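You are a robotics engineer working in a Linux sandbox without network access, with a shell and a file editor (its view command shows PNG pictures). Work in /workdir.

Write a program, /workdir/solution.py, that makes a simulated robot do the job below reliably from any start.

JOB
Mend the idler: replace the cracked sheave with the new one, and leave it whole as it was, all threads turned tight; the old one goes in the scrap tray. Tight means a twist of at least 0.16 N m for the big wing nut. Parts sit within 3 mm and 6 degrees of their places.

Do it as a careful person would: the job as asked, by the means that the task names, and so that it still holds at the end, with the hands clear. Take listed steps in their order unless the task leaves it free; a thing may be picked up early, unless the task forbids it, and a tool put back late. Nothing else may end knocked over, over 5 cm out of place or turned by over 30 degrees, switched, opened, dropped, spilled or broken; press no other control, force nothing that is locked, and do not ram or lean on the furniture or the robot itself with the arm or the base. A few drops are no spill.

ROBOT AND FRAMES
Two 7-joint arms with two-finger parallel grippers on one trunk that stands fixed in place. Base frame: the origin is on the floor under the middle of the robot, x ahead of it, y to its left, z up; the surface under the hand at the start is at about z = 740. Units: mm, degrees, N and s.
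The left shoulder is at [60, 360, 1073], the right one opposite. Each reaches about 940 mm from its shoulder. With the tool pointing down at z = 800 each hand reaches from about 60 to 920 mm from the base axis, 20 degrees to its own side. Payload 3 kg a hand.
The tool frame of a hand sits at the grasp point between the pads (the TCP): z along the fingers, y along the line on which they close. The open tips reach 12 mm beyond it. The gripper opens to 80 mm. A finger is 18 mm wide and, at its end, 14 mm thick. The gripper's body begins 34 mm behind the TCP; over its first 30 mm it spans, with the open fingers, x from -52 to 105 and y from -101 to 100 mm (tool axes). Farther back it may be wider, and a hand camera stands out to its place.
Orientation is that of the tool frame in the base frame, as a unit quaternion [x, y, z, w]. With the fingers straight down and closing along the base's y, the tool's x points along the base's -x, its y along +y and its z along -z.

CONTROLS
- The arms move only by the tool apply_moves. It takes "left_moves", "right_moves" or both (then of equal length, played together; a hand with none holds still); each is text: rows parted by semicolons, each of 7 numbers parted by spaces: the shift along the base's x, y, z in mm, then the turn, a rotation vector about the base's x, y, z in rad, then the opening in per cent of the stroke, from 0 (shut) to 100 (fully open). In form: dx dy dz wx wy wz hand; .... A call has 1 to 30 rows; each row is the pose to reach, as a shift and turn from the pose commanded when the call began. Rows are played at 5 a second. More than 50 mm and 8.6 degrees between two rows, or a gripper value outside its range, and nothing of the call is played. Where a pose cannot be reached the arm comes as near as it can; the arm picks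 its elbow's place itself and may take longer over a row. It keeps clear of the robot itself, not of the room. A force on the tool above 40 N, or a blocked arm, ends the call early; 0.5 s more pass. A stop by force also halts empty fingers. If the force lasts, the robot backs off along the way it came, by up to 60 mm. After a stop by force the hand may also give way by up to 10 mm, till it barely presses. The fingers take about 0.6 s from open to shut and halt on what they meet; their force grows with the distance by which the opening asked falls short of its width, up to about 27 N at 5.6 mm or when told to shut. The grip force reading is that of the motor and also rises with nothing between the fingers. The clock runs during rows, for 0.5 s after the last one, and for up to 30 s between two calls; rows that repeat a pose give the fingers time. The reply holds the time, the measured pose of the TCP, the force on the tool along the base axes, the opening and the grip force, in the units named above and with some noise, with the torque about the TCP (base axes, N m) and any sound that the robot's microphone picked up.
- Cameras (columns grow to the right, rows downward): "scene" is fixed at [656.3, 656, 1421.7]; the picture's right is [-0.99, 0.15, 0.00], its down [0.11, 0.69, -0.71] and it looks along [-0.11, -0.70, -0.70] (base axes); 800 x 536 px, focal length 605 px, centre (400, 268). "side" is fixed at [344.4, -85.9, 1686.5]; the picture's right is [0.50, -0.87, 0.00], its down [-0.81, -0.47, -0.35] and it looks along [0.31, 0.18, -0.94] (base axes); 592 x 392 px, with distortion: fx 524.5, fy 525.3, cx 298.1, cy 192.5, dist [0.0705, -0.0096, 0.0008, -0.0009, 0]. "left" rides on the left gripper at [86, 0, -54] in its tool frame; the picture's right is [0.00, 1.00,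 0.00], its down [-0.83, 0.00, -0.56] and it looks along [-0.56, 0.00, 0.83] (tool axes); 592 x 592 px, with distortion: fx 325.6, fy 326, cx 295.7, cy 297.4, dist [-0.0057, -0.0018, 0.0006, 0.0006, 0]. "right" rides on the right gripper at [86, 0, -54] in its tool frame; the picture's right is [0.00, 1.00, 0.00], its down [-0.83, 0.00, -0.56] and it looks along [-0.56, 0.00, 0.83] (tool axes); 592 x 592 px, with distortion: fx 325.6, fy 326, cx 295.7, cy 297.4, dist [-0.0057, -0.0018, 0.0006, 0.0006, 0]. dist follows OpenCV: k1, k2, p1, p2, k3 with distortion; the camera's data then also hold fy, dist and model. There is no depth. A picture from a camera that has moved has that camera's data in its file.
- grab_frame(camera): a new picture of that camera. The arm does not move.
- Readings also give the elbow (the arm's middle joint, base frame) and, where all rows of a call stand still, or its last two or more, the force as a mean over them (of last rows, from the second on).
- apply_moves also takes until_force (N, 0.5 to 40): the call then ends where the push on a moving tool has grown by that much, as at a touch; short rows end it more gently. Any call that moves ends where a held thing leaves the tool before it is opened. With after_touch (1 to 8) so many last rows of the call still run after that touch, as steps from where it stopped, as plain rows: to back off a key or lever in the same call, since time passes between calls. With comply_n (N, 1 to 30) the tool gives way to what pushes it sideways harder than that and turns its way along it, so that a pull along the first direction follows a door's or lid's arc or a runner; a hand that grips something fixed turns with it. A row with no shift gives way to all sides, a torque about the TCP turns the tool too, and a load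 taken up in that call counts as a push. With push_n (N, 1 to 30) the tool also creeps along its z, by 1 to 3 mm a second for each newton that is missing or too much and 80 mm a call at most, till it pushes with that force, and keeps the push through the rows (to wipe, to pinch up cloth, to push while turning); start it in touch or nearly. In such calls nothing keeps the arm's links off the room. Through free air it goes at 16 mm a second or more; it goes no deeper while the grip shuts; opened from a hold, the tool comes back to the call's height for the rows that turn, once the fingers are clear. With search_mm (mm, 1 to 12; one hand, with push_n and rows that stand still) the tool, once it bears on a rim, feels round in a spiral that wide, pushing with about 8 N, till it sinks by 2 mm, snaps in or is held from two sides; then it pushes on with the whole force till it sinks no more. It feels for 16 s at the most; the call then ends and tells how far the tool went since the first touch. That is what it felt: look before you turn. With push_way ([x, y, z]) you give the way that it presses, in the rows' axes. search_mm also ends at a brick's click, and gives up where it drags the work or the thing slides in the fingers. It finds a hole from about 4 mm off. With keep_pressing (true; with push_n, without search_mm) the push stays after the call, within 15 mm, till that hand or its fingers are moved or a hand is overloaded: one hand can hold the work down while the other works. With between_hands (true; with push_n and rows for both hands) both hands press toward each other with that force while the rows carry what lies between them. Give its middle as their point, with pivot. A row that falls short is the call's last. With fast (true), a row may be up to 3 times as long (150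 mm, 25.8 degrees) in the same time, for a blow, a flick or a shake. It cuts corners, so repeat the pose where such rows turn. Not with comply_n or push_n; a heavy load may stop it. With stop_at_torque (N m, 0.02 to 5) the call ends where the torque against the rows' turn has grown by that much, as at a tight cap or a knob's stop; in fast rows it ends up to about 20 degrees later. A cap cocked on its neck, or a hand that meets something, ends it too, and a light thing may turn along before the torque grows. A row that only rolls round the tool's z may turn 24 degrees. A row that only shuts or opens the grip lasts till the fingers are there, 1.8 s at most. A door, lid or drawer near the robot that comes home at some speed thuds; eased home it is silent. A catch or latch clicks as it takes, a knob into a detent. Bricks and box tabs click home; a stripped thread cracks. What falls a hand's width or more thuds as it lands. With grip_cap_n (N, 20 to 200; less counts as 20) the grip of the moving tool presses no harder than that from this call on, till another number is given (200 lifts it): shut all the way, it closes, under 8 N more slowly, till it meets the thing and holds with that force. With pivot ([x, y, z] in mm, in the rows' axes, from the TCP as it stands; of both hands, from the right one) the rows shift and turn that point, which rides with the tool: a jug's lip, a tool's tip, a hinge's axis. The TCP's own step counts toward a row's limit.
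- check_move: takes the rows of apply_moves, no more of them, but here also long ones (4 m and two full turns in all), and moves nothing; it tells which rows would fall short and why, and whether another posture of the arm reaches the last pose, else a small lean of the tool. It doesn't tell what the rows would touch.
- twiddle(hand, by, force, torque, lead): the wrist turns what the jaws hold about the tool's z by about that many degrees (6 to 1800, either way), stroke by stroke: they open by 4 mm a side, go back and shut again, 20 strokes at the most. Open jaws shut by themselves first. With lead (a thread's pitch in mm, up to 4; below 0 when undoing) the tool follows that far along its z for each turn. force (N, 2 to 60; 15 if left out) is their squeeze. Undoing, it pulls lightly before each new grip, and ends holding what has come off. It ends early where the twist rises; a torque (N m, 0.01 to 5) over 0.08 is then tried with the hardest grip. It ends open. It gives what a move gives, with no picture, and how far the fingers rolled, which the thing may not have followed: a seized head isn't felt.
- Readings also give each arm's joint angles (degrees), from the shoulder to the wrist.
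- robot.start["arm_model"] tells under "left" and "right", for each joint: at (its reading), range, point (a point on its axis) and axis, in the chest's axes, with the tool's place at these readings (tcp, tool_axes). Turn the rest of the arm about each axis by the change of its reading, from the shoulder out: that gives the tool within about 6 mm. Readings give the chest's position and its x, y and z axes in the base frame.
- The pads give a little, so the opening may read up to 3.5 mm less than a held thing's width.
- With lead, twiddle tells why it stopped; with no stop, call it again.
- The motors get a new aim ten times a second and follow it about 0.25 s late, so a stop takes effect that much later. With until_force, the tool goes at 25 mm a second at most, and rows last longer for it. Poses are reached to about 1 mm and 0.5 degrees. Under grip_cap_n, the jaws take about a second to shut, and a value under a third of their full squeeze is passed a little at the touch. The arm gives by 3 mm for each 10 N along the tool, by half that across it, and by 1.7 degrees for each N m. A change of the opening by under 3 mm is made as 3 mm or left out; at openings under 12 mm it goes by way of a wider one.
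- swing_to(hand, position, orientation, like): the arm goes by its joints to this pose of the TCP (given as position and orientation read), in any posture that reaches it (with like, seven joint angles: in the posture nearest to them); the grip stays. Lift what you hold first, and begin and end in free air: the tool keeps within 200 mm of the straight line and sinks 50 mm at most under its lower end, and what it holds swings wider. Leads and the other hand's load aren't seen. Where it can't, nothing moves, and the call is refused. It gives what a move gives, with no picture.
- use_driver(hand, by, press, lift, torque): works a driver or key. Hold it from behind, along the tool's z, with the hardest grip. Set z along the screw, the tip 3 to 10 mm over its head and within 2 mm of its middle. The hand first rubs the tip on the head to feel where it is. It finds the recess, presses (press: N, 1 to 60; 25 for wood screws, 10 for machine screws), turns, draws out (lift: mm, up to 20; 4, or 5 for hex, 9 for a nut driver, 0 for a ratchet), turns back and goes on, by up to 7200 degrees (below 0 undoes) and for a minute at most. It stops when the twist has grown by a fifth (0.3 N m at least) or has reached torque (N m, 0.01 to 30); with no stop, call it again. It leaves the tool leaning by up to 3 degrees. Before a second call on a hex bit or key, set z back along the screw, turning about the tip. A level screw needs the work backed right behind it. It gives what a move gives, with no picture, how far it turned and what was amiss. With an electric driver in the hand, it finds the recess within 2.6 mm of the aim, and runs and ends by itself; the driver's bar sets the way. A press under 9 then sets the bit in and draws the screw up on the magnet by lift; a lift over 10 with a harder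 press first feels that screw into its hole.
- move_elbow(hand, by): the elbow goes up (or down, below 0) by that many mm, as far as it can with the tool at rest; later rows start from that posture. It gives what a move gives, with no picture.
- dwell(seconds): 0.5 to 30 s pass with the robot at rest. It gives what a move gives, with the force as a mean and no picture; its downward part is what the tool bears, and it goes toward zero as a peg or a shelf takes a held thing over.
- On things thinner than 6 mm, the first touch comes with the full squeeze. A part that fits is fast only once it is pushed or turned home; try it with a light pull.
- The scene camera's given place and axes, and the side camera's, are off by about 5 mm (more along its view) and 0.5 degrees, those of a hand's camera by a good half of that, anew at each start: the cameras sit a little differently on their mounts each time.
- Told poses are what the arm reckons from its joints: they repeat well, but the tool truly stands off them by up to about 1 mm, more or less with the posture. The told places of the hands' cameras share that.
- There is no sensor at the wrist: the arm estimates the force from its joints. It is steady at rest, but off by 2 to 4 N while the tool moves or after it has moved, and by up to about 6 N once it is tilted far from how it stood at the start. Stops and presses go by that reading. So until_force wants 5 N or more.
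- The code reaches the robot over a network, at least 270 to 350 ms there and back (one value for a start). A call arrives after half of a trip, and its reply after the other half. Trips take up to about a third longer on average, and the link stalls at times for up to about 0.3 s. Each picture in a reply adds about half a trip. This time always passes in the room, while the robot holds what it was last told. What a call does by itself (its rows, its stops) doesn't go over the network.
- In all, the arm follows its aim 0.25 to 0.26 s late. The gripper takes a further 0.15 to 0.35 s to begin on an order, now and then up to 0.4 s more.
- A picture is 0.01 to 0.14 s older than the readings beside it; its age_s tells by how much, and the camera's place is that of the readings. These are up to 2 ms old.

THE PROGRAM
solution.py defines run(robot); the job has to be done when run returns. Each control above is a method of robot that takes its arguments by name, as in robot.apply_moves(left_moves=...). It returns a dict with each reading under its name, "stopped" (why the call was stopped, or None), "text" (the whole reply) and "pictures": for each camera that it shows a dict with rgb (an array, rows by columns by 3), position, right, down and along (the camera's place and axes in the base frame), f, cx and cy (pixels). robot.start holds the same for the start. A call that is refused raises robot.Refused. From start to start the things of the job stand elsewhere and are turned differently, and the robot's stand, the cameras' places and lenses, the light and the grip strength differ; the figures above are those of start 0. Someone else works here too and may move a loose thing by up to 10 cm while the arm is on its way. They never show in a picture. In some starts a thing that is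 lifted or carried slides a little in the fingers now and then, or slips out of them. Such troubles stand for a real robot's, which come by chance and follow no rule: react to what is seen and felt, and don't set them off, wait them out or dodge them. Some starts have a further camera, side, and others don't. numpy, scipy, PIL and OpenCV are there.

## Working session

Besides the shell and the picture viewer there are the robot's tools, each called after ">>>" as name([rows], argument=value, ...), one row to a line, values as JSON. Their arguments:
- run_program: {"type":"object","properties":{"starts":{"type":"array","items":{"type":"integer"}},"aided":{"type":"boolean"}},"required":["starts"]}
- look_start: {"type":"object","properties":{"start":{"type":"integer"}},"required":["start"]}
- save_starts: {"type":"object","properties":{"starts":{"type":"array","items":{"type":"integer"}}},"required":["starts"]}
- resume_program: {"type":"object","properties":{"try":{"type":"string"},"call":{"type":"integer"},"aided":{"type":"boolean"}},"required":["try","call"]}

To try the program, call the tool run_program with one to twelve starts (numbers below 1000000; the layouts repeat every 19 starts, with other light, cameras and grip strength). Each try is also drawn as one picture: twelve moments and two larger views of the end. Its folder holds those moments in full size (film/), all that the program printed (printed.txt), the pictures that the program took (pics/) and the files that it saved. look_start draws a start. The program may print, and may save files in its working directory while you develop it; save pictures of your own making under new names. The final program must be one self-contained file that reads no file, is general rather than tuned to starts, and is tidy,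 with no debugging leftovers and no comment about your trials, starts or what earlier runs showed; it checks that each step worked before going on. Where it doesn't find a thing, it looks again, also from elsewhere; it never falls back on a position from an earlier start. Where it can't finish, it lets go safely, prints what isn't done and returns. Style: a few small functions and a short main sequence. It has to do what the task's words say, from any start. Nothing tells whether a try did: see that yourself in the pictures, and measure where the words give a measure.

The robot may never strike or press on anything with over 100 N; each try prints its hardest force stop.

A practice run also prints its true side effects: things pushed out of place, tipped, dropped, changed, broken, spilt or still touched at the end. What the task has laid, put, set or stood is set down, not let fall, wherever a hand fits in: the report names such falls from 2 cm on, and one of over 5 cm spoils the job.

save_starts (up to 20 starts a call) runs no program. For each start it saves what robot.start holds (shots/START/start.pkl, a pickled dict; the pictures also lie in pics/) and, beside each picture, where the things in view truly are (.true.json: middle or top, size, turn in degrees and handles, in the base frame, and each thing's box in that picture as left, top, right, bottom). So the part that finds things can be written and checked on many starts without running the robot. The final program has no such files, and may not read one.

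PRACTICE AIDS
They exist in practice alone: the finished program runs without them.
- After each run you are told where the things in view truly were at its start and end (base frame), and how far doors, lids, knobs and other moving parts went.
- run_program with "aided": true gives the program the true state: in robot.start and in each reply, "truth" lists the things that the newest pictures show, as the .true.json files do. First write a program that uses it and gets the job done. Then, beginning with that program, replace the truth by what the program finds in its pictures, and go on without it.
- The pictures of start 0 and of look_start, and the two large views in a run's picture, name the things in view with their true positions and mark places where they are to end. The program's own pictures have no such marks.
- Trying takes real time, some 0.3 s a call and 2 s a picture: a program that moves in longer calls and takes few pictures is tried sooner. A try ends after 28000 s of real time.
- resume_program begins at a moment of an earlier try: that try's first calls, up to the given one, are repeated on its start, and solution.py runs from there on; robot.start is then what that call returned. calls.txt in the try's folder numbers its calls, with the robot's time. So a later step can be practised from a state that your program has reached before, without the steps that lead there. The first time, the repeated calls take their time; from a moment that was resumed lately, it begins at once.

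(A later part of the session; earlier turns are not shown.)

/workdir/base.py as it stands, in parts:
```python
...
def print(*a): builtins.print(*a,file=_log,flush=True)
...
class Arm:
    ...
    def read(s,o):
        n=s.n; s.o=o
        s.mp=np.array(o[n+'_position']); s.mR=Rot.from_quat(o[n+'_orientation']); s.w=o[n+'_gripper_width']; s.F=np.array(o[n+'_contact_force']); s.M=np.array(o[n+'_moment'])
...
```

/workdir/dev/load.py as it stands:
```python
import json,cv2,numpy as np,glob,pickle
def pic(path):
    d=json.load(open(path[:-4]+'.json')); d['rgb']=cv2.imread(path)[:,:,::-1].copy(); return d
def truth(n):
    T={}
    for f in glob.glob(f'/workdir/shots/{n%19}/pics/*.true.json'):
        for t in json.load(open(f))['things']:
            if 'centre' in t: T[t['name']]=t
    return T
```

View /workdir/v/a.png

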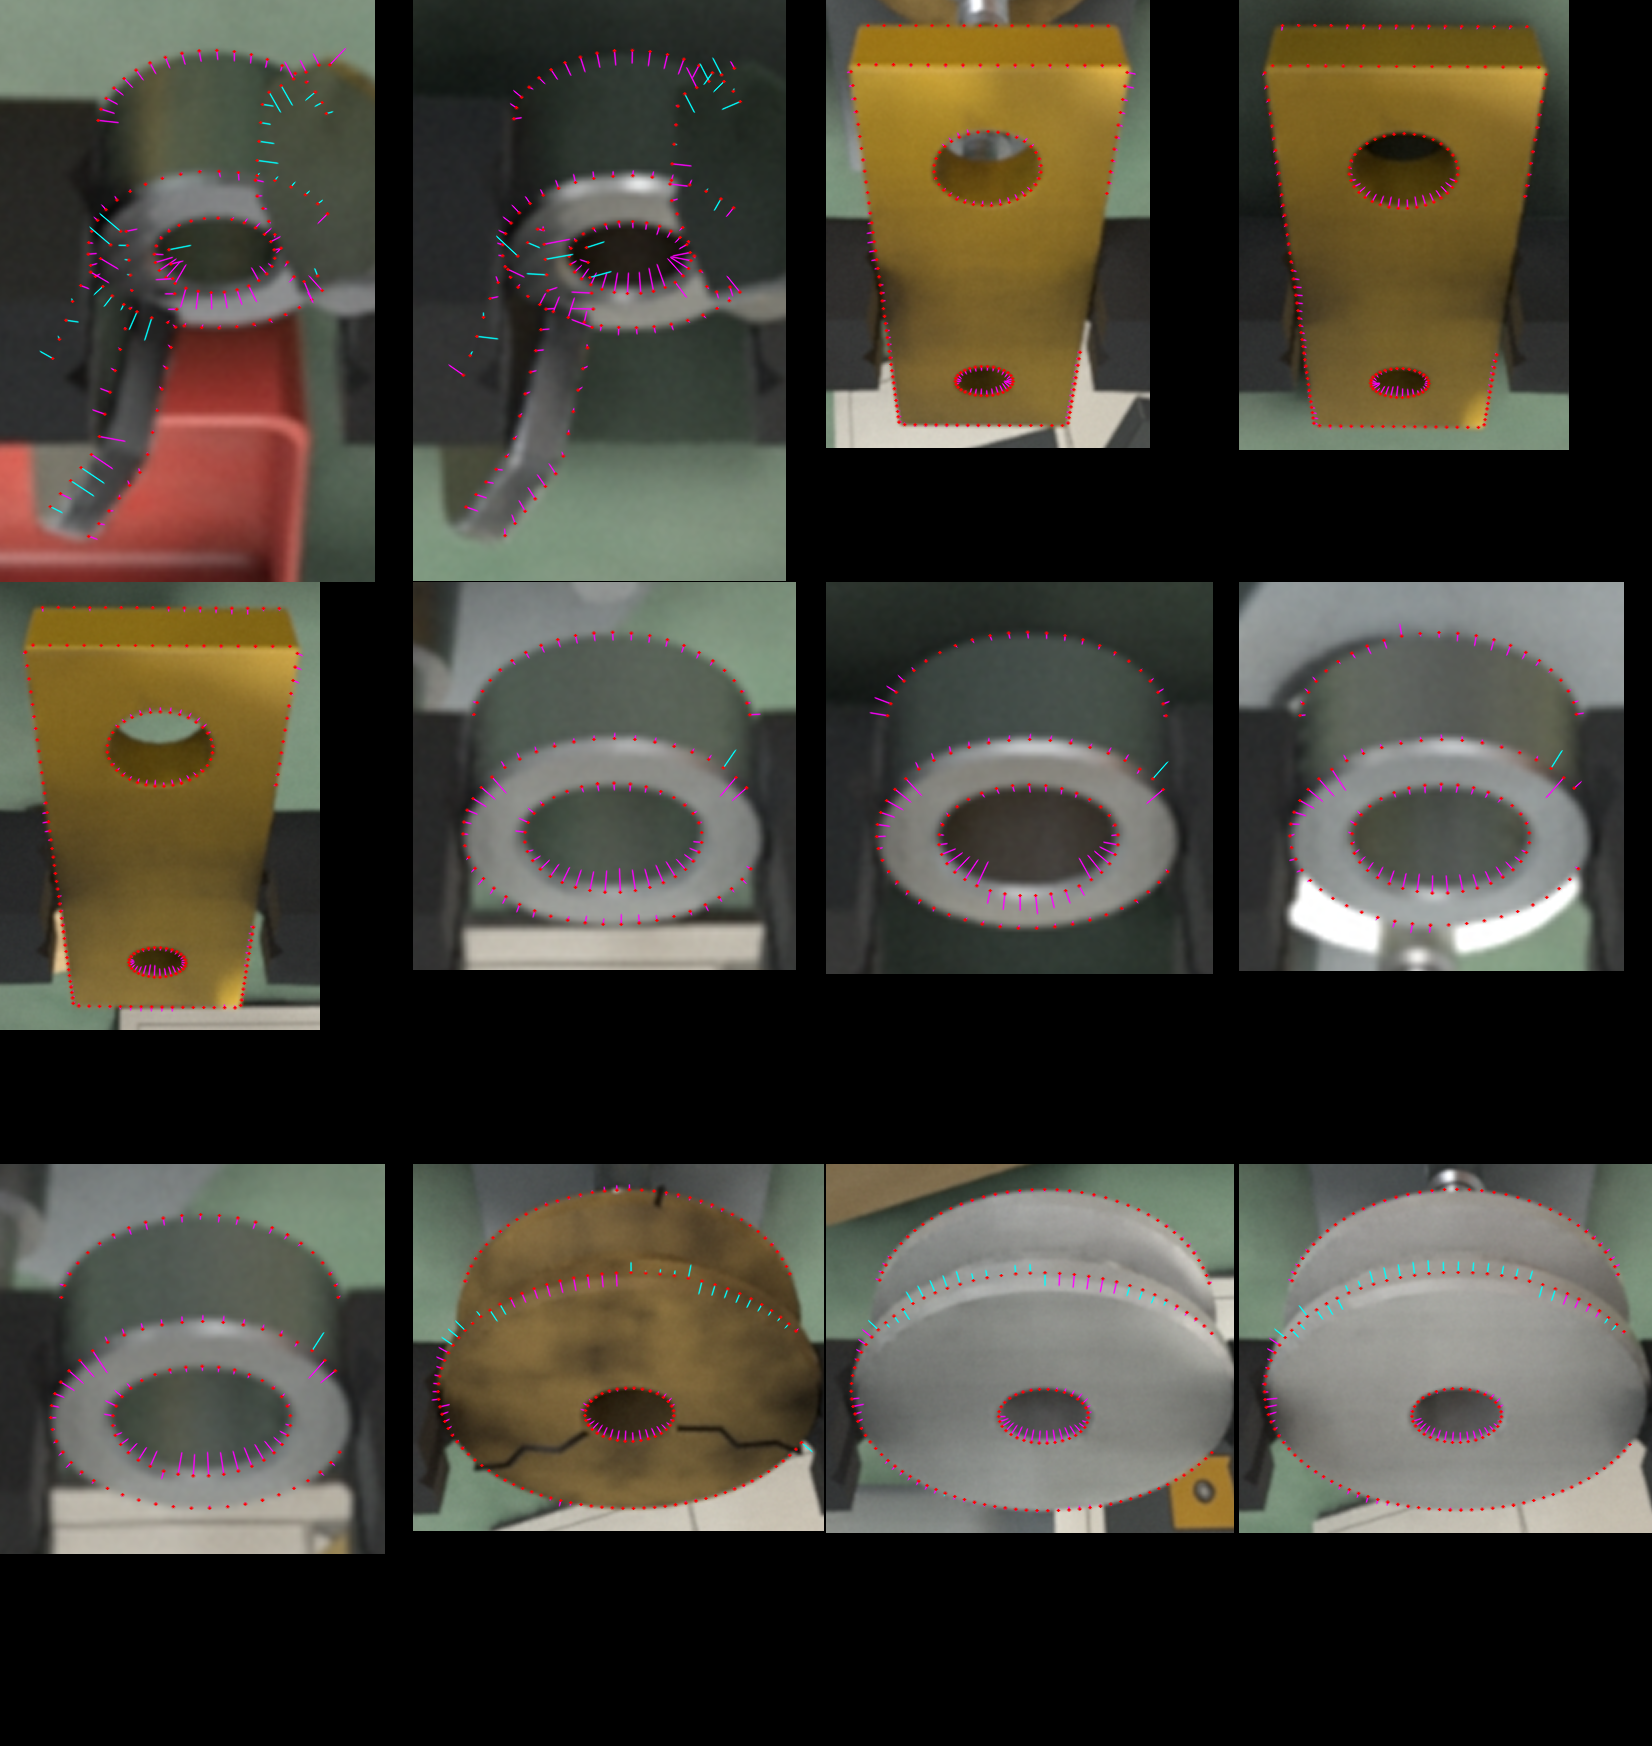

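```bash
cd /workdir; cat > dev/p1_vision.py <<'E'
"""Mend the idler: strip the stud, scrap the cracked sheave, rebuild it with the new one.

Lengths are in mm and angles in degrees. A pose is a 4 x 4 matrix. A hand's pose has its origin at
the TCP, z up the fingers, y along their closing line and x away from the camera.
"""
from dataclasses import dataclass

import cv2
import numpy as np
from numpy.linalg import inv, norm
from scipy.spatial.transform import Rotation

TABLE = 740.0
CELL = 2.0
GRID = np.stack(np.meshgrid(np.arange(360, 1060, CELL), np.arange(-600, 640, CELL), indexing='ij'), -1)


class Setback(Exception):
    """A step went wrong in a way that another attempt can mend."""


class Stuck(Exception):
    """The job cannot go on."""


# ---------------------------------------------------------------- geometry

def frame(place=(0, 0, 0), yaw=0.0, pitch=0.0, roll=0.0):
    pose = np.eye(4)
    pose[:3, :3] = Rotation.from_euler('ZYX', [yaw, pitch, roll], degrees=True).as_matrix()
    pose[:3, 3] = place
    return pose


def nudge(change):
    """The pose of a shift followed by a rotation vector."""
    pose = frame(change[:3])
    pose[:3, :3] = Rotation.from_rotvec(change[3:], degrees=True).as_matrix()
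    return pose


def up(height):
    return frame((0, 0, height))


def apply(pose, points):
    return np.asarray(points) @ pose[:3, :3].T + pose[:3, 3]


def yaw_of(pose):
    return np.degrees(np.arctan2(-pose[0, 1], pose[1, 1]))


def tilt_of(pose):
    return np.degrees(np.arccos(np.clip(pose[2, 2], -1, 1)))


def wrap(angle, period=360):
    return (angle + period / 2) % period - period / 2


# ---------------------------------------------------------------- the parts and their edges

def circle(radius, x=0.0):
    angle = np.linspace(0, 2 * np.pi, int(16 + 3 * radius), endpoint=False)
    return np.c_[x + radius * np.cos(angle), radius * np.sin(angle)]


def polygon(corners, step):
    corners = np.array(corners, float)
    return np.vstack([np.linspace(a, b, int(norm(b - a) / step) + 1, endpoint=False)
                      for a, b in zip(corners, np.roll(corners, -1, 0))])


def oblong(back, front, half, step):
    return polygon([(back, -half), (front, -half), (front, half), (back, half)], step)


def rim(outline, height, facing=1, wall=True):
    """Edge elements round a level face: each a point, its tangent and its two faces' normals."""
    after = np.roll(outline, -1, 0)
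    along = (after - outline) / norm(after - outline, axis=1)[:, None]
    zero = np.zeros(len(outline))
    face = np.c_[zero, zero, zero + facing]
    side = np.c_[along[:, 1], -along[:, 0], zero] if wall else face
    return np.stack([np.c_[(outline + after) / 2, zero + height], np.c_[along, zero], face, side], 1)


def prism(outline, height, bevel=0.0, holes=(), sunk=0.0):
    rims = [rim(outline, height - bevel), rim(outline, bevel, -1)]
    for hole in holes:
        rims += [rim(hole, height - sunk, 1, False), rim(hole, sunk, -1, False)]
    return np.vstack(rims)


def moved(edges, pose):
    result = edges @ pose[:3, :3].T
    result[:, 0] += pose[:3, 3]
    return result


@dataclass(eq=False)
class Part:
    """A part's own frame stands on its underside, with z along the bore that takes the stud."""
    name: str
    edges: np.ndarray
    middle: tuple        # the middle of its body
    size: float          # about how wide it looks
    colour: tuple        # log red and log blue against the table's green, and the spread of each
    period: int          # the turn after which it looks the same; 0 if it is round
    rests: tuple = (0,)  # the rolls at which it can lie on a level top
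    seat: float = 0.0    # the height of its underside above the table when it is fitted
    grip: float = 0.0    # the TCP's height above its underside when it is held
    width: float = 0.0   # across the jaws

    def lying(self, place, yaw, roll):
        """Its pose at rest with its middle over a place on a level top."""
        turned = frame(yaw=yaw, roll=roll) @ frame(np.negative(self.middle))
        return frame(place - np.array([0, 0, apply(turned, self.edges[:, 0])[:, 2].min()])) @ turned


GREY = (0.12, 0.15, 0.06, 0.07)
WING = moved(prism(polygon([(9, 4), (16, 6), (22.3, 15.3), (19, 22), (11.3, 20), (7.5, 11)], 2), 4),
             frame((0, 2, 0), roll=90))
WHEEL = prism(circle(27), 18, 1.0, [circle(6.2)], 0.2)

FOOT = Part('idler', np.vstack([rim(oblong(-52.6, 96.5, 39.7, 3), 17.6), rim(circle(3.1), 76.2, 1, False),
                                rim(circle(2.6, 50), 66.2, 1, False)]), (22, 0, 18), 100, GREY, 360)
TRAY = Part('scrap tray', rim(oblong(-65, 65, 55, 4), 30), (0, 0, 20), 110, (0.72, 0.05, 0.2, 0.1), 180)
OLD = Part('cracked sheave', WHEEL, (0, 0, 9), 54, (0.31, -0.31, 0.08, 0.07), 0, (0, 90), 24, 21, 53)
NEW = Part('new sheave', WHEEL, (0, 0, 9), 54, GREY, 0, (0, 90), 24, 21, 53)
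SPACER = Part('spacer', prism(circle(11), 10, 0.3, [circle(6.3)], 0.2), (0, 0, 5), 22, GREY, 0, (0, 90), 42, 14, 21.5)
GUARD = Part('cable guard', prism(oblong(-16, 66, 15, 2), 8, 0.35, [circle(6.5), circle(4.6, 50)]),
             (25, 0, 4), 40, (0.28, -0.8, 0.13, 0.2), 360, (0, 90), 52, 13, 29.5)
NUT = Part('wing nut', np.vstack([prism(circle(9), 11, 0.2, [circle(4.1)], 0.2), WING, moved(WING, frame(yaw=180))]),
           (0, 0, 11), 24, GREY, 180, (0, 122, 90), 60, 14.5, 17.5)


def assembly(parts):
    """The edges of the foot with these parts fitted."""
    return np.vstack([FOOT.edges] + [moved(part.edges, up(part.seat)) for part in parts])


# ---------------------------------------------------------------- pictures

def sample(image, uv):
    return cv2.remap(image, uv.astype(np.float32), None, cv2.INTER_CUBIC, borderMode=cv2.BORDER_REPLICATE)


def blur(image, sigma):
    return cv2.GaussianBlur(image.astype(np.float32), (0, 0), sigma)


class View:
    """A hand camera's picture, with the camera's corrected pose."""

    def __init__(self, picture, correction, opening):
        self.told = np.eye(4)
        self.told[:3] = np.array([picture[key] for key in ('right', 'down', 'along', 'position')]).T
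        self.pose = self.told @ correction
        self.opening = opening
        self.focal, self.centre = np.array([[picture['f'], picture['fy']], [picture['cx'], picture['cy']]])
        self.distortion = picture['dist'][:4]
        self.rgb = picture['rgb']  #DBG
        smooth = blur(picture['rgb'], 0.7) + 6
        self.light = np.log(smooth[..., 1])
        tint = blur(np.log(smooth[..., ::2]) - self.light[..., None], 1.0)
        table = (tint.sum(2) < -0.17) & (tint[..., 0] < 0.05) & (tint[..., 1] > -0.4)
        self.tint = tint - np.median(tint[table] if table.any() else tint.reshape(-1, 2), axis=0)
        root = np.sqrt(smooth)
        self.tone = root / 2 - 0.3 * root.mean(2, keepdims=True)
        down, right = np.gradient(self.tone, axis=(0, 1))
        grain = ((right + 1j * down) ** 2).sum(2)
        grain /= abs(grain) + 0.08 ** 2
        self.grain = blur(grain.real, 0.6) + 1j * blur(grain.imag, 0.6)

    def pixels(self, points):
        """Where points in the camera's frame lie in the picture."""
        xy = points[..., :2] / np.maximum(points[..., 2:], 1)
        r2 = np.minimum((xy ** 2).sum(-1, keepdims=True), 4)
        k1, k2, p1, p2 = self.distortion
        bent = xy * (1 + k1 * r2 + k2 * r2 ** 2 + 2 * (xy @ [[p2], [p1]])) + r2 * np.array([p2, p1])
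        return bent * self.focal + self.centre

    def unhidden(self, uv):
        """Which pixels lie in the picture and clear of the hand's own fingers."""
        u, v = uv[..., 0], uv[..., 1]
        between = abs(u - self.centre[0]) < 1.6 * self.opening + 14
        return (abs(uv - self.centre).max(-1) < 290) & ((v < 385) | between & (v < 545))

    def plan(self, image, height):
        """An image laid out on GRID at a height above the table, and which cells the picture shows."""
        uv = self.pixels(apply(inv(self.pose), np.dstack([GRID, np.full(GRID.shape[:2], TABLE + height)])))
        return sample(image.astype(np.float32), uv), self.unhidden(uv) & (uv[..., 1] < 385)

    def outline(self, edges):
        """Of edges in the camera's frame: which are seen, their pixels and their normals there."""
        uv = self.pixels(edges[:, 0])
        along = self.pixels(edges[:, 0] + 0.1 * edges[:, 1]) - uv
        normal = along[:, ::-1] * [1, -1] / (norm(along, axis=1)[:, None] + 1e-9)
        seen = ((edges[:, 2:] * edges[:, :1]).sum(2).min(1) < 0) & self.unhidden(uv)
        return seen, uv[seen], normal[seen]

    def match(self, edges, pose, reach=0):
        """Slide a model up to `reach` mm in its level: how well the picture bears it out at best, and where."""
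        local = moved(edges, inv(self.pose) @ pose)
        seen, uv, normal = self.outline(local)
        if seen.sum() < 20:
            return 0.0, pose
        middle = local[seen, 0].mean(0)
        per_mm = self.pixels(middle + inv(self.pose)[:3, :2].T) - self.pixels(middle)
        steps = np.arange(-reach, reach + 0.01, 1.3 / norm(per_mm[0])) if reach else [0]
        shifts = np.stack(np.meshgrid(steps, steps), -1).reshape(-1, 2)
        at = np.clip(np.rint(uv[:, None] + shifts @ per_mm).astype(int), 0, len(self.grain) - 1)
        scores = ((normal @ [1, -1j]) ** 2 @ self.grain[at[..., 1], at[..., 0]]).real / len(uv)
        return scores.max(), frame((*shifts[scores.argmax()], 0)) @ pose

    def trace(self, edges, reach):
        """The picture's edges within `reach` pixels of a model's: which are seen, pixels, normals, weights."""
        seen, uv, normal = self.outline(edges)
        if not seen.any():
            return seen, uv, normal, np.zeros(0)
        steps = np.arange(-reach - 1, reach + 1.01, 0.5)
        ahead, behind = (sample(self.tone, uv[:, None] + (steps + side)[:, None] * normal[:, None])
                         for side in (0.75, -0.75))
        contrast = cv2.blur(norm(ahead - behind, axis=2), (1, 3))
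        left, mid, right = contrast[:, :-2], contrast[:, 1:-1], contrast[:, 2:]
        peaks = np.where((mid >= left) & (mid > right), mid, 0)
        best = np.arange(len(uv)), np.argmax(np.sqrt(peaks) * np.exp(-0.5 * (steps[1:-1] / reach) ** 2), 1)
        fine = (right - left)[best] / np.maximum((2 * mid - left - right)[best], 1e-6) / 4
        offset = steps[1:-1][best[1]] + np.clip(fine, -0.25, 0.25)
        return seen, uv + offset[:, None] * normal, normal, peaks[best] ** 2 / (peaks[best] ** 2 + 0.15 ** 2)

    def sightings(self, part, area):
        """Middles of the patches in an area of GRID that have a part's colour and size, the clearest first."""
        like = np.exp(-0.5 * (((self.tint - part.colour[:2]) / part.colour[2:]) ** 2).sum(2))
        if part is NEW:
            like *= np.clip((self.light - blur(self.light, 30)) / 0.4, 0, 1)
        if part in (NUT, SPACER):
            like = (0.3 + like) * abs(self.grain)
        height = part.middle[2]
        like, shown = self.plan(like, height)
        like, scale = like * (shown & area), part.size / CELL / 3
        response = blur(like, scale) - blur(like, 2.5 * scale)
        peaks = (response == cv2.dilate(response, np.ones((9, 9)))) & (response > 0.03)
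        return [np.r_[place, TABLE + height] for place in GRID[peaks][np.argsort(-response[peaks])]]

    def level_with(self, point, z):
        """The point at height z that lies on the same line of sight."""
        eye = self.pose[:3, 3]
        return eye + (point - eye) * (z - eye[2]) / (point[2] - eye[2])


def fit(views, edges, pose, play, camera_play=(0,) * 6, reaches=(6, 4, 2.5, 1.5, 1.5)):
    """Fit a model to the views' edges, given how far its pose and the camera's may be off in each freedom.

    Returns how well it matches in the poorest view and the pose; the views take the camera's correction.
    """
    play = np.r_[play, camera_play]
    free, x = np.flatnonzero(play), np.zeros(12)

    def placed(x):
        return [moved(edges, inv(view.pose @ nudge(x[6:])) @ pose @ nudge(x[:6])) for view in views]

    def misfit(x):
        return np.concatenate([((view.pixels(local[seen, 0]) - uv) * normal).sum(1)
                               for view, local, (seen, uv, normal, _) in zip(views, placed(x), traces)])

    for reach in reaches:
        traces = [view.trace(local, reach) for view, local in zip(views, placed(x))]
        strength, error = np.concatenate([trace[3] for trace in traces]), misfit(x)
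        slope = np.array([misfit(x + 0.01 * np.eye(12)[k]) - error for k in free]).T / 0.01
        step, prior = np.zeros(len(free)), play[free] ** -2.0
        for _ in range(6):
            weighted = slope.T * strength / (reach ** 2 + 9 * (error + slope @ step) ** 2)
            step = -np.linalg.solve(weighted @ slope + np.diag(prior), weighted @ error + prior * x[free])
        x[free] += step
    fit.last = dict(placed=list(zip(views, placed(x))), found=traces)  #DBG
    for view in views:
        view.pose = view.pose @ nudge(x[6:])
    pose = pose @ nudge(x[:6])
    return min(view.match(edges, pose)[0] for view in views), pose


def best_of(results):
    return max(results, key=lambda result: result[0], default=(0.0, None))
E
cat > dev/t5.py <<'E'
import sys; sys.path[:0]=['/workdir/dev','/workdir']
from load import *; from p1_vision import *; from draw import draw; from sheet import sheet
import time
np.set_printoptions(precision=2,suppress=True,linewidth=200)
def guesses(view,part,edges,point,levels=(0,)):
    out=[]
    for level in levels:
        place=np.r_[view.level_with(point,point[2]+level)[:2],TABLE+level]
        for roll in part.rests:
            period=part.period if not roll else (360 if part.period else 180)
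            for yaw in np.arange(0,period or 1,6 if part.size>30 else 12):
                out.append(view.match(edges,part.lying(place,yaw,roll) if part not in(FOOT,TRAY) else frame(place,yaw)@frame((-part.middle[0],0,0)),8+part.size/5))
    return sorted(out,key=lambda r:-r[0])
for run in ['010_start2','010_start7','010_start12','010_start16','009_start4','009_start10','009_start14']:
    n=int(run.split('start')[1]); T=truth(n)
    V=[View(pic(f),np.eye(4),80) for f in (f'runs/{run}/pics/003_left.png',f'runs/{run}/pics/004_right.png')]
    green=np.zeros(GRID.shape[:2],bool)
    for v in V:
        t,s=v.plan(v.tint,0); green|=s&(norm(t,axis=2)<0.1)
    beyond=cv2.morphologyEx((~green).astype(np.uint8),cv2.MORPH_OPEN,np.ones((51,101)))>0
    if n==2: cv2.imwrite('v/b.png',np.dstack([green*255,beyond*128,beyond*0]).astype(np.uint8))
    for part,name,E in((FOOT,'big wing nut',assembly([OLD,GUARD])),(TRAY,'scrap tray',TRAY.edges),(NEW,'sheave',NEW.edges)):
        for v in V:
            t=time.time(); S=v.sightings(part,~beyond)[:3]; r=[]
            for p in S:
                q0,P=guesses(v,part,E,p)[0]
                q,P=fit([v],E,P,(5,5,5,0,0,5) if part is not NEW else (5,5,5,10,10,0))
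                r.append('%.2f/%.2f %s y%.0f t%.0f'%(q0,q,P[:2,3]-T[name]['centre'][:2],yaw_of(P)-T[name]['yaw'],tilt_of(P)))
            print(run,part.name,r,'%.1fs'%(time.time()-t))
E
python3 dev/t5.py
```

```text
010_start2 idler ['0.30/0.30 [ 4.98 -2.32] y180 t0', '0.26/0.33 [ 45.49 -45.1 ] y181 t0', '0.25/0.27 [  -9.08 -152.94] y48 t0'] 2.2s
010_start2 idler ['0.37/0.38 [ 1.88 -6.52] y1 t0', '0.22/0.21 [ -11.98 -182.8 ] y39 t0', '0.22/0.20 [ 132.72 -206.97] y134 t0'] 1.7s
010_start2 scrap tray ['0.84/0.84 [ 1.02 -5.8 ] y180 t0'] 0.2s
010_start2 scrap tray [] 0.1s
010_start2 new sheave ['0.62/0.91 [ 7.1  -6.43] y-124 t19', '0.26/0.42 [-54.   162.39] y9 t76', '0.36/0.31 [ 11.82 110.36] y-16 t90'] 0.3s
010_start2 new sheave ['0.63/0.90 [6.33 1.66] y-124 t14', '0.28/0.27 [ 48.63 103.79] y-262 t93'] 0.2s
010_start7 idler ['0.33/0.33 [-0.46  2.28] y181 t0', '0.13/0.14 [183.79  98.95] y192 t0', '0.19/0.19 [ 248.92 -135.15] y224 t0'] 2.6s
010_start7 idler ['0.27/0.32 [ -2.46 -17.34] y0 t0', '0.28/0.29 [  79.33 -157.27] y-6 t0', '0.07/0.03 [ 219.95 -471.67] y65 t0'] 3.1s
010_start7 scrap tray ['0.69/0.85 [-0.56  3.05] y180 t0'] 0.2s
010_start7 scrap tray [] 0.1s
010_start7 new sheave ['0.28/0.28 [-117.46  199.86] y-125 t90', '0.51/0.35 [-123.44  135.71] y-94 t90', '0.28/0.38 [140.68  58.15] y-64 t94'] 0.4s
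010_start7 new sheave ['0.39/0.49 [-138.7   89.9] y52 t85', '0.80/0.87 [ 1.2  -2.18] y-23 t3', '0.35/-0.02 [ 190.97 -337.97] y121 t90'] 0.3s
010_start12 idler ['0.24/0.22 [-16.95   9.43] y-14 t0', '0.32/0.31 [ -19.81 -207.81] y32 t0', '0.15/0.14 [113.33 220.65] y4 t0'] 1.7s
010_start12 idler ['0.38/0.54 [-0.63 -0.59] y-0 t0', '0.31/0.31 [ -16.95 -223.8 ] y264 t0', '0.21/0.11 [ 42.29 -53.26] y231 t0'] 1.7s
010_start12 scrap tray ['0.77/0.81 [-0.41 -6.9 ] y182 t0'] 0.2s
010_start12 scrap tray [] 0.1s
010_start12 new sheave ['0.32/0.58 [-70.14 166.43] y145 t83', '0.90/0.90 [ 7.18 -4.31] y13 t3', '0.35/0.03 [ 24.06 246.68] y178 t88'] 0.2s
010_start12 new sheave ['0.88/0.91 [3.63 2.44] y13 t2', '0.23/0.24 [-35.6  190.07] y13 t9', '0.24/0.23 [101.49  90.66] y100 t84'] 0.2s
010_start16 idler ['0.31/0.34 [ 2.69 -2.04] y180 t0', '0.15/0.15 [262.27 253.49] y-49 t0', '0.16/0.13 [267.67  42.79] y-1 t0'] 2.2s
010_start16 idler ['0.28/0.24 [-18.6  -21.09] y4 t0', '0.27/0.28 [ 173.56 -203.13] y176 t0', '0.39/0.81 [287.7  112.53] y161 t0'] 1.9s
010_start16 scrap tray ['0.87/0.88 [5.93 1.02] y180 t0'] 0.1s
010_start16 scrap tray [] 0.1s
010_start16 new sheave ['0.30/0.23 [-178.63  212.76] y86 t87', '0.76/0.88 [ 5.36 -6.9 ] y-39 t8', '0.31/0.19 [ 90.47 197.74] y11 t89'] 0.2s
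010_start16 new sheave ['0.84/0.86 [4.56 2.31] y-39 t2', '0.32/0.37 [-195.72  148.17] y80 t87', '0.47/0.35 [-202.35  222.61] y37 t89'] 0.3s
009_start4 idler ['0.30/0.27 [-5.72  4.32] y199 t0', '0.23/0.25 [200.55 100.82] y189 t0', '0.39/0.59 [199.94  -2.25] y10 t0'] 1.2s
009_start4 idler ['0.11/0.08 [ 125.79 -466.72] y100 t0', '0.32/0.31 [-11.07 -59.31] y180 t0', '0.19/0.18 [  60.6  -232.52] y159 t0'] 1.9s
009_start4 scrap tray ['0.82/0.83 [-6.45  0.21] y179 t0'] 0.1s
009_start4 scrap tray ['0.74/0.63 [-17.01 -19.78] y180 t0'] 0.1s
009_start4 new sheave ['0.27/0.26 [-82.42 265.61] y-137 t1', '0.22/0.18 [129.9  396.81] y-164 t98', '0.71/0.62 [145.25 843.54] y-106 t89'] 0.2s
009_start4 new sheave ['0.60/0.87 [ 8.97 -3.72] y-137 t15', '0.33/0.65 [-86.13 133.58] y35 t80', '0.15/0.14 [ 118.81 -209.8 ] y-293 t90'] 0.2s
009_start10 idler ['0.28/0.39 [2.97 0.09] y-7 t0', '0.46/0.47 [ -75.84 -214.75] y47 t0', '0.24/0.43 [ 118.33 -165.42] y218 t0'] 1.2s
009_start10 idler ['0.44/0.57 [-1.07  0.24] y1 t0', '0.30/0.28 [ -76.66 -231.09] y7 t0', '0.31/0.37 [104.4   19.94] y240 t0'] 1.7s
009_start10 scrap tray ['0.86/0.89 [ 3.64 -1.95] y180 t0'] 0.1s
009_start10 scrap tray [] 0.1s
009_start10 new sheave ['0.42/0.24 [ 24.36 164.24] y266 t88', '0.85/0.91 [12.09 -9.85] y124 t4', '0.33/0.31 [ 79.07 254.49] y280 t86'] 0.2s
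009_start10 new sheave ['0.44/0.47 [ -1.89 199.94] y-2 t90', '0.74/0.89 [2.69 2.36] y124 t4', '0.35/0.10 [174.72 132.45] y-23 t95'] 0.2s
009_start14 idler ['0.39/0.58 [-1.01  0.38] y1 t0', '0.32/0.24 [ 141.2  -151.36] y-16 t0', '0.15/0.16 [108.41 187.59] y246 t0'] 1.7s
009_start14 idler ['0.36/0.38 [ -2.54 -10.76] y-0 t0', '0.27/0.27 [ -35.5  -263.79] y214 t0', '0.05/0.05 [ -42.23 -455.21] y100 t0'] 2.6s
009_start14 scrap tray ['0.80/0.81 [-3.66 -0.52] y180 t0'] 0.2s
009_start14 scrap tray [] 0.1s
009_start14 new sheave ['0.23/0.25 [  6.89 209.04] y65 t6', '0.38/0.30 [ 33.04 291.54] y207 t88', '0.39/0.32 [156.54  44.32] y22 t90'] 0.2s
009_start14 new sheave ['0.85/0.87 [1.71 2.07] y65 t1', '0.25/0.24 [-19.55 213.39] y-25 t92', '0.32/0.05 [123.79 113.74] y84 t88'] 0.2s
```

View /workdir/v/b.png

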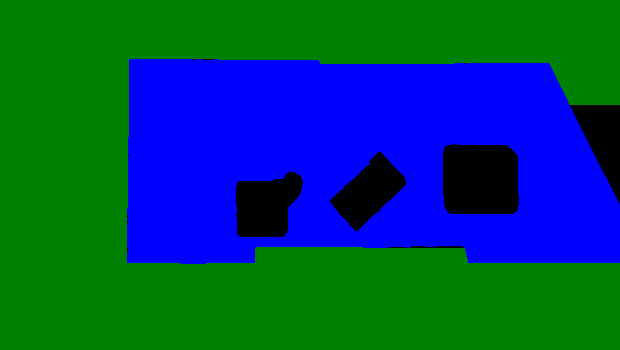

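```bash
cd /workdir; python3 - <<'E'
s=open('dev/p1_vision.py').read()
s=s.replace('''        return frame(place - np.array([0, 0, apply(turned, self.edges[:, 0])[:, 2].min()])) @ turned
''','''        lowest = min(apply(turned, self.edges[:, 0])[:, 2].min(), turned[2, 3])
        return frame(place) @ up(-lowest) @ turned

    def yaws(self, roll):
        """Enough turns to try when looking for it."""
        period = self.period if roll == 0 else 360 if self.period else 180
        return np.arange(0, period or 1, 5 if self.size > 30 else 12)
''')
s=s.replace('''        seen, uv, normal = self.outline(local)
        if seen.sum() < 20:
            return 0.0, pose
''','''        seen, uv, normal = self.outline(local)
        if seen.sum() < 0.55 * facing(local).sum():
            return 0.0, pose
''')
s=s.replace("seen = ((edges[:, 2:] * edges[:, :1]).sum(2).min(1) < 0) & self.unhidden(uv)","seen = facing(edges) & self.unhidden(uv)")
s=s.replace('''@dataclass(eq=False)
class Part''','''def facing(edges):
    """Which edges have a face turned to the origin."""
    return (edges[:, 2:] * edges[:, :1]).sum(2).min(1) < 0


@dataclass(eq=False)
class Part''')
s=s.replace("def rim(outline, height, facing=1, wall=True)","def rim(outline, height, sense=1, wall=True)").replace("zero + facing]","zero + sense]")
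s=s.replace('''def best_of(results):
    return max(results, key=lambda result: result[0], default=(0.0, None))
''','''def ranked(results):
    return sorted(results, key=lambda result: -result[0]) or [(0.0, None)]


def guesses(view, part, edges, point, levels):
    """The ways a part may lie where a patch of its colour was seen, the likeliest first."""
    places = [(*view.level_with(point, point[2] + level)[:2], TABLE + level) for level in levels]
    return ranked(view.match(edges, part.lying(place, yaw, roll), 8 + part.size / 5)
                  for place in places for roll in part.rests for yaw in part.yaws(roll))


def recognise(views, part, edges, points, levels):
    """The score and the pose of a part that two views show near one of the points."""
    first, second = views
    lean = 0 if part in (FOOT, TRAY) else 6
    play = (5, 5, 5, lean, lean, 8 if part.period else 0)
    results = []
    for _, pose in ranked(guess for point in points for guess in guesses(first, part, edges, point, levels)[:4])[:8]:
        if pose is not None:
            _, pose = fit([first], edges, pose, play, reaches=(10, 6, 4, 2))
            middle = apply(pose, part.middle)
            shifts = [first.level_with(middle, middle[2] + rise) - middle for rise in range(-12, 13, 2)]
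            _, pose = ranked(second.match(edges, frame(shift) @ pose, 1) for shift in shifts)[0]
            results.append(fit(views, edges, pose, play))
    return ranked(results)[0]
''')
open('dev/p1_vision.py','w').write(s)
E
cat > dev/t6.py <<'E'
import sys; sys.path[:0]=['/workdir/dev','/workdir']
from load import *; from p1_vision import *; from draw import draw; from sheet import sheet
import time
np.set_printoptions(precision=2,suppress=True,linewidth=200)
E=assembly([OLD,GUARD])
for run in ['010_start2','010_start7','010_start12','010_start16','009_start4','009_start10','009_start14']:
    n=int(run.split('start')[1]); T=truth(n)
    fs=sorted(f for f in glob.glob(f'runs/{run}/pics/*.png') if '000' not in f)[2:6]
    V=[View(pic(f),np.eye(4),80) for f in fs]
    area=norm(GRID-T['idler foot']['centre'][:2],axis=2)<120; area&=GRID[...,0]<T['idler leaflet']['centre'][0]-75
    for v in V:
        t=time.time(); S=v.sightings(FOOT,area)[:1]
        G=guesses(v,FOOT,E,S[0],(-6,0,6))[:8]
        R=ranked(fit([v],E,P,(5,5,5,0,0,5),reaches=(10,6,4,2)) for _,P in G)
        print(run,S[0][:2]-T['idler foot']['centre'][:2],['%.2f y%.0f'%(q,wrap(yaw_of(P)-T['idler foot']['yaw'])) for q,P in G[:5]],'|',['%.2f y%.0f'%(q,wrap(yaw_of(P)-T['idler foot']['yaw'])) for q,P in R[:3]],R[0][1][:2,3]-T['big wing nut']['centre'][:2],'%.1fs'%(time.time()-t))
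E
python3 dev/t6.py
```

```text
010_start2 [-34.  26.] ['0.25 y177', '0.24 y-178', '0.23 y177', '0.22 y172', '0.22 y-178'] | ['0.29 y0', '0.28 y0', '0.27 y180'] [-3.19  2.99] 12.8s
010_start2 [ 16. -36.] ['0.21 y-178', '0.21 y2', '0.20 y2', '0.19 y2', '0.17 y-178'] | ['0.23 y0', '0.22 y179', '0.22 y-179'] [16.36 -9.7 ] 22.9s
010_start2 [-38.  30.] ['0.23 y177', '0.21 y-178', '0.18 y172', '0.18 y-173', '0.16 y-178'] | ['0.29 y-180', '0.29 y-180', '0.29 y180'] [ 3.44 -4.4 ] 21.8s
010_start2 [ 34. -12.] ['0.17 y-178', '0.17 y177', '0.15 y-178', '0.15 y2', '0.15 y2'] | ['0.24 y-180', '0.22 y-179', '0.15 y0'] [ 33.58 -33.71] 20.7s
010_start7 [-28. -30.] ['0.24 y2', '0.23 y-3', '0.23 y-178', '0.23 y2', '0.22 y2'] | ['0.54 y1', '0.54 y1', '0.54 y0'] [-0.33 -2.36] 16.3s
010_start7 [ 2. 50.] ['0.22 y177', '0.20 y-178', '0.19 y-173', '0.18 y-168', '0.17 y172'] | ['0.31 y180', '0.31 y180', '0.31 y179'] [-1.05 -1.18] 24.0s
010_start7 [-26. -34.] ['0.17 y2', '0.17 y2', '0.16 y177', '0.16 y-178', '0.16 y7'] | ['0.21 y1', '0.20 y0', '0.20 y-179'] [ -2.   -14.13] 26.1s
010_start7 [  4. -48.] ['0.18 y177', '0.17 y177', '0.17 y-3', '0.16 y177', '0.15 y-88'] | ['0.23 y-180', '0.22 y-1', '0.20 y179'] [-12.8  -68.48] 28.8s
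010_start12 [-38. -17.] ['0.21 y-176', '0.20 y179', '0.19 y4', '0.19 y-1', '0.19 y4'] | ['0.29 y-0', '0.28 y-0', '0.26 y-0'] [-8.19 -9.81] 19.2s
010_start12 [-24. -35.] ['0.19 y174', '0.18 y179', '0.18 y179', '0.17 y174', '0.16 y-176'] | ['0.29 y-0', '0.28 y-0', '0.25 y179'] [-6.86 -6.2 ] 32.1s
010_start12 [-38. -11.] ['0.17 y4', '0.16 y-1', '0.16 y4', '0.16 y-176', '0.15 y179'] | ['0.20 y-180', '0.20 y1', '0.19 y-177'] [-43.14 -42.28] 31.4s
010_start12 [30. 37.] ['0.24 y179', '0.22 y-176', '0.19 y174', '0.19 y-171', '0.19 y179'] | ['0.30 y180', '0.30 y180', '0.29 y180'] [-3.39 -2.62] 22.7sTraceback (most recent call last):
  File "/workdir/dev/t6.py", line 10, in <module>
    area=norm(GRID-T['idler foot']['centre'][:2],axis=2)<120; area&=GRID[...,0]<T['idler leaflet']['centre'][0]-75
                                                                                ~^^^^^^^^^^^^^^^^^
KeyError: 'idler leaflet'
```

```bash
cd /workdir; python3 - <<'E'
s=open('dev/p1_vision.py').read()
s=s.replace('''        self.grain = blur(grain.real, 0.6) + 1j * blur(grain.imag, 0.6)
''','''        self.grain, self.coarse = (blur(grain.real, sigma) + 1j * blur(grain.imag, sigma) for sigma in (0.6, 1.5))
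''')
a=s.index('    def match(self'); b=s.index('    def trace(self')
s=s[:a]+'''    def score(self, edges, pose):
        """How much of a model's outline the picture bears out, from 0 to 1."""
        local = moved(edges, inv(self.pose) @ pose)
        _, uv, normal = self.outline(local)
        u, v = np.rint(uv).astype(int).T
        return ((normal @ [1, -1j]) ** 2 @ self.grain[v, u]).real / max(len(uv), 0.8 * facing(local).sum(), 1)

    def slide(self, edges, pose, reach):
        """Slide a model up to `reach` mm in its level: its best rough score, and its pose there."""
        local = moved(edges[::1 + len(edges) // 220], inv(self.pose) @ pose)
        seen, uv, normal = self.outline(local)
        if seen.sum() < 10:
            return 0.0, pose
        middle = local[seen, 0].mean(0)
        per_mm = self.pixels(middle + inv(self.pose)[:3, :2].T) - self.pixels(middle)
        steps = np.linspace(-reach, reach, 2 * int(reach * norm(per_mm[0]) / 2.5 + 1) + 1)
        shifts = np.stack(np.meshgrid(steps, steps), -1).reshape(-1, 2)
        at = np.clip(np.rint(uv[:, None] + shifts @ per_mm).astype(int), 0, len(self.grain) - 1)
        scores = ((normal @ [1, -1j]) ** 2 @ self.coarse[at[..., 1], at[..., 0]]).real
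        return scores.max() / max(len(uv), 0.8 * facing(local).sum()), frame((*shifts[scores.argmax()], 0)) @ pose

'''+s[b:]
s=s.replace("view.match(edges, pose)[0] for view","view.score(edges, pose) for view").replace(".match(",".slide(")
s=s.replace('''        like = np.exp(-0.5 * (((self.tint - part.colour[:2]) / part.colour[2:]) ** 2).sum(2))
''','''        colours = [thing.colour for thing in ((FOOT, OLD, GUARD) if part is FOOT else (part,))]
        like = sum(np.exp(-0.5 * (((self.tint - colour[:2]) / colour[2:]) ** 2).sum(2)) for colour in colours)
''')
s=s.replace("8 + part.size / 5)","8 + part.size / 7)")
open('dev/p1_vision.py','w').write(s)
s=open('dev/t6.py').read()
s=s.replace("area&=GRID[...,0]<T['idler leaflet']['centre'][0]-75","area&=GRID[...,0]<T.get('idler leaflet',{'centre':[900]})['centre'][0]-75").replace("(-6,0,6)","(0,)")
open('dev/t6.py','w').write(s)
E
python3 dev/t6.py
```

```text
010_start2 [-4. -4.] ['0.38 y2', '0.35 y-3', '0.27 y-178', '0.26 y177', '0.25 y7'] | ['0.57 y0', '0.57 y0', '0.57 y0'] [ 4.99 -3.05] 0.3s
010_start2 [12. -6.] ['0.22 y2', '0.20 y-3', '0.20 y-178', '0.16 y7', '0.16 y-8'] | ['0.50 y0', '0.50 y0', '0.28 y4'] [5.07 2.69] 0.5s
010_start2 [-16.   8.] ['0.21 y2', '0.20 y-3', '0.19 y177', '0.18 y-178', '0.18 y-8'] | ['0.60 y0', '0.60 y0', '0.42 y-2'] [ 3.33 -4.32] 0.4s
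010_start2 [ 0. -6.] ['0.27 y2', '0.26 y-3', '0.19 y7', '0.19 y-178', '0.18 y-8'] | ['0.44 y0', '0.44 y-0', '0.27 y3'] [-3.7  -2.77] 0.5s
010_start7 [-8. -4.] ['0.37 y2', '0.31 y-3', '0.28 y-178', '0.25 y7', '0.24 y177'] | ['0.54 y1', '0.54 y1', '0.38 y4'] [-0.36 -2.35] 0.3s
010_start7 [-4.  8.] ['0.31 y2', '0.27 y-3', '0.20 y7', '0.20 y177', '0.19 y-8'] | ['0.57 y0', '0.57 y0', '0.34 y3'] [-1.03 -1.13] 0.5s
010_start7 [ -4. -12.] ['0.19 y-3', '0.18 y2', '0.16 y-178', '0.14 y7', '0.14 y-8'] | ['0.34 y0', '0.25 y5', '0.21 y179'] [-0.66 -2.94] 0.5s
010_start7 [  2. -16.] ['0.22 y-3', '0.21 y2', '0.19 y177', '0.18 y-178', '0.15 y7'] | ['0.47 y-1', '0.31 y0', '0.30 y0'] [ 0.93 -1.38] 0.7s
010_start12 [-16.  -9.] ['0.26 y-1', '0.26 y4', '0.21 y-6', '0.21 y179', '0.20 y-176'] | ['0.49 y-2', '0.46 y-0', '0.37 y-0'] [ 3.36 -1.93] 0.5s
010_start12 [ -8. -13.] ['0.22 y179', '0.20 y-1', '0.18 y-6', '0.17 y4', '0.16 y174'] | ['0.31 y-180', '0.30 y-0', '0.29 y-0'] [-34.61 -31.04] 0.7s
010_start12 [-12.  -9.] ['0.20 y-1', '0.17 y179', '0.16 y4', '0.15 y-6', '0.14 y-176'] | ['0.25 y-0', '0.24 y-1', '0.24 y180'] [-5.52 -2.71] 0.6s
010_start12 [-4.  7.] ['0.34 y-1', '0.26 y4', '0.21 y-6', '0.21 y179', '0.19 y174'] | ['0.59 y-0', '0.52 y-0', '0.41 y0'] [-3.32 -2.6 ] 0.5s
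010_start16 [  2. -14.] ['0.43 y0', '0.33 y-180', '0.30 y5', '0.28 y-5', '0.24 y-175'] | ['0.57 y1', '0.57 y1', '0.57 y1'] [ 1.53 -1.29] 0.4s
010_start16 [  4. -14.] ['0.25 y0', '0.23 y-180', '0.19 y-5', '0.19 y5', '0.19 y-175'] | ['0.48 y1', '0.31 y-180', '0.30 y-179'] [0.97 0.9 ] 0.6s
010_start16 [  2. -10.] ['0.30 y0', '0.21 y5', '0.21 y-180', '0.20 y-5', '0.18 y10'] | ['0.51 y1', '0.51 y1', '0.28 y5'] [ 0.61 -1.53] 0.5s
010_start16 [-4.  8.] ['0.32 y0', '0.24 y-5', '0.24 y-180', '0.22 y5', '0.18 y-175'] | ['0.44 y-0', '0.44 y0', '0.44 y0'] [-1.32 -1.04] 0.6s
009_start4 [-2. -5.] ['0.40 y0', '0.30 y5', '0.29 y-180', '0.28 y-5', '0.25 y-175'] | ['0.52 y0', '0.52 y0', '0.52 y0'] [-0.61 -1.49] 0.4s
009_start4 [-2. 17.] ['0.35 y0', '0.25 y-5', '0.25 y5', '0.23 y-180', '0.22 y-10'] | ['0.60 y-0', '0.60 y-0', '0.60 y-0'] [-2.49  1.54] 0.5s
009_start4 [ 2. -9.] ['0.31 y0', '0.24 y5', '0.20 y-5', '0.18 y-180', '0.17 y10'] | ['0.45 y0', '0.45 y0', '0.21 y-180'] [ 0.11 -1.87] 0.5s
009_start4 [  4. -15.] ['0.25 y0', '0.23 y-5', '0.23 y-180', '0.17 y175', '0.17 y5'] | ['0.53 y0', '0.36 y-180', '0.35 y179'] [3.71 0.6 ] 0.6s
009_start10 [-11. -11.] ['0.31 y2', '0.26 y-3', '0.26 y-178', '0.24 y7', '0.21 y177'] | ['0.59 y1', '0.59 y1', '0.59 y1'] [ 4.92 -1.56] 0.4s
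009_start10 [ -7. -15.] ['0.21 y2', '0.18 y-178', '0.18 y177', '0.17 y-3', '0.15 y7'] | ['0.35 y-180', '0.31 y0', '0.30 y0'] [-27.17 -36.96] 0.7s
009_start10 [ -7. -15.] ['0.24 y2', '0.22 y-178', '0.18 y-3', '0.18 y7', '0.16 y-8'] | ['0.49 y1', '0.49 y1', '0.49 y1'] [ 3.89 -3.06] 0.6s
009_start10 [ 7. 15.] ['0.23 y2', '0.21 y-3', '0.18 y-178', '0.18 y-8', '0.17 y7'] | ['0.60 y1', '0.42 y1', '0.29 y-5'] [-2.37 -4.79] 0.5s
009_start14 [ -8. -11.] ['0.34 y-2', '0.33 y3', '0.30 y178', '0.29 y-177', '0.24 y8'] | ['0.58 y0', '0.58 y0', '0.58 y0'] [-0.05 -0.8 ] 0.4s
009_start14 [ -4. -17.] ['0.18 y178', '0.16 y-177', '0.16 y-2', '0.14 y3', '0.13 y8'] | ['0.33 y-180', '0.31 y0', '0.31 y0'] [ -9.31 -43.57] 0.6s
009_start14 [ -4. -11.] ['0.24 y3', '0.23 y-2', '0.20 y-177', '0.18 y178', '0.18 y8'] | ['0.50 y0', '0.50 y0', '0.27 y5'] [ 0.36 -0.25] 0.5s
009_start14 [ 6. 23.] ['0.16 y-2', '0.15 y3', '0.14 y-7', '0.14 y178', '0.14 y-12'] | ['0.54 y0', '0.54 y0', '0.54 y0'] [ 1.42 -0.3 ] 0.5s
```

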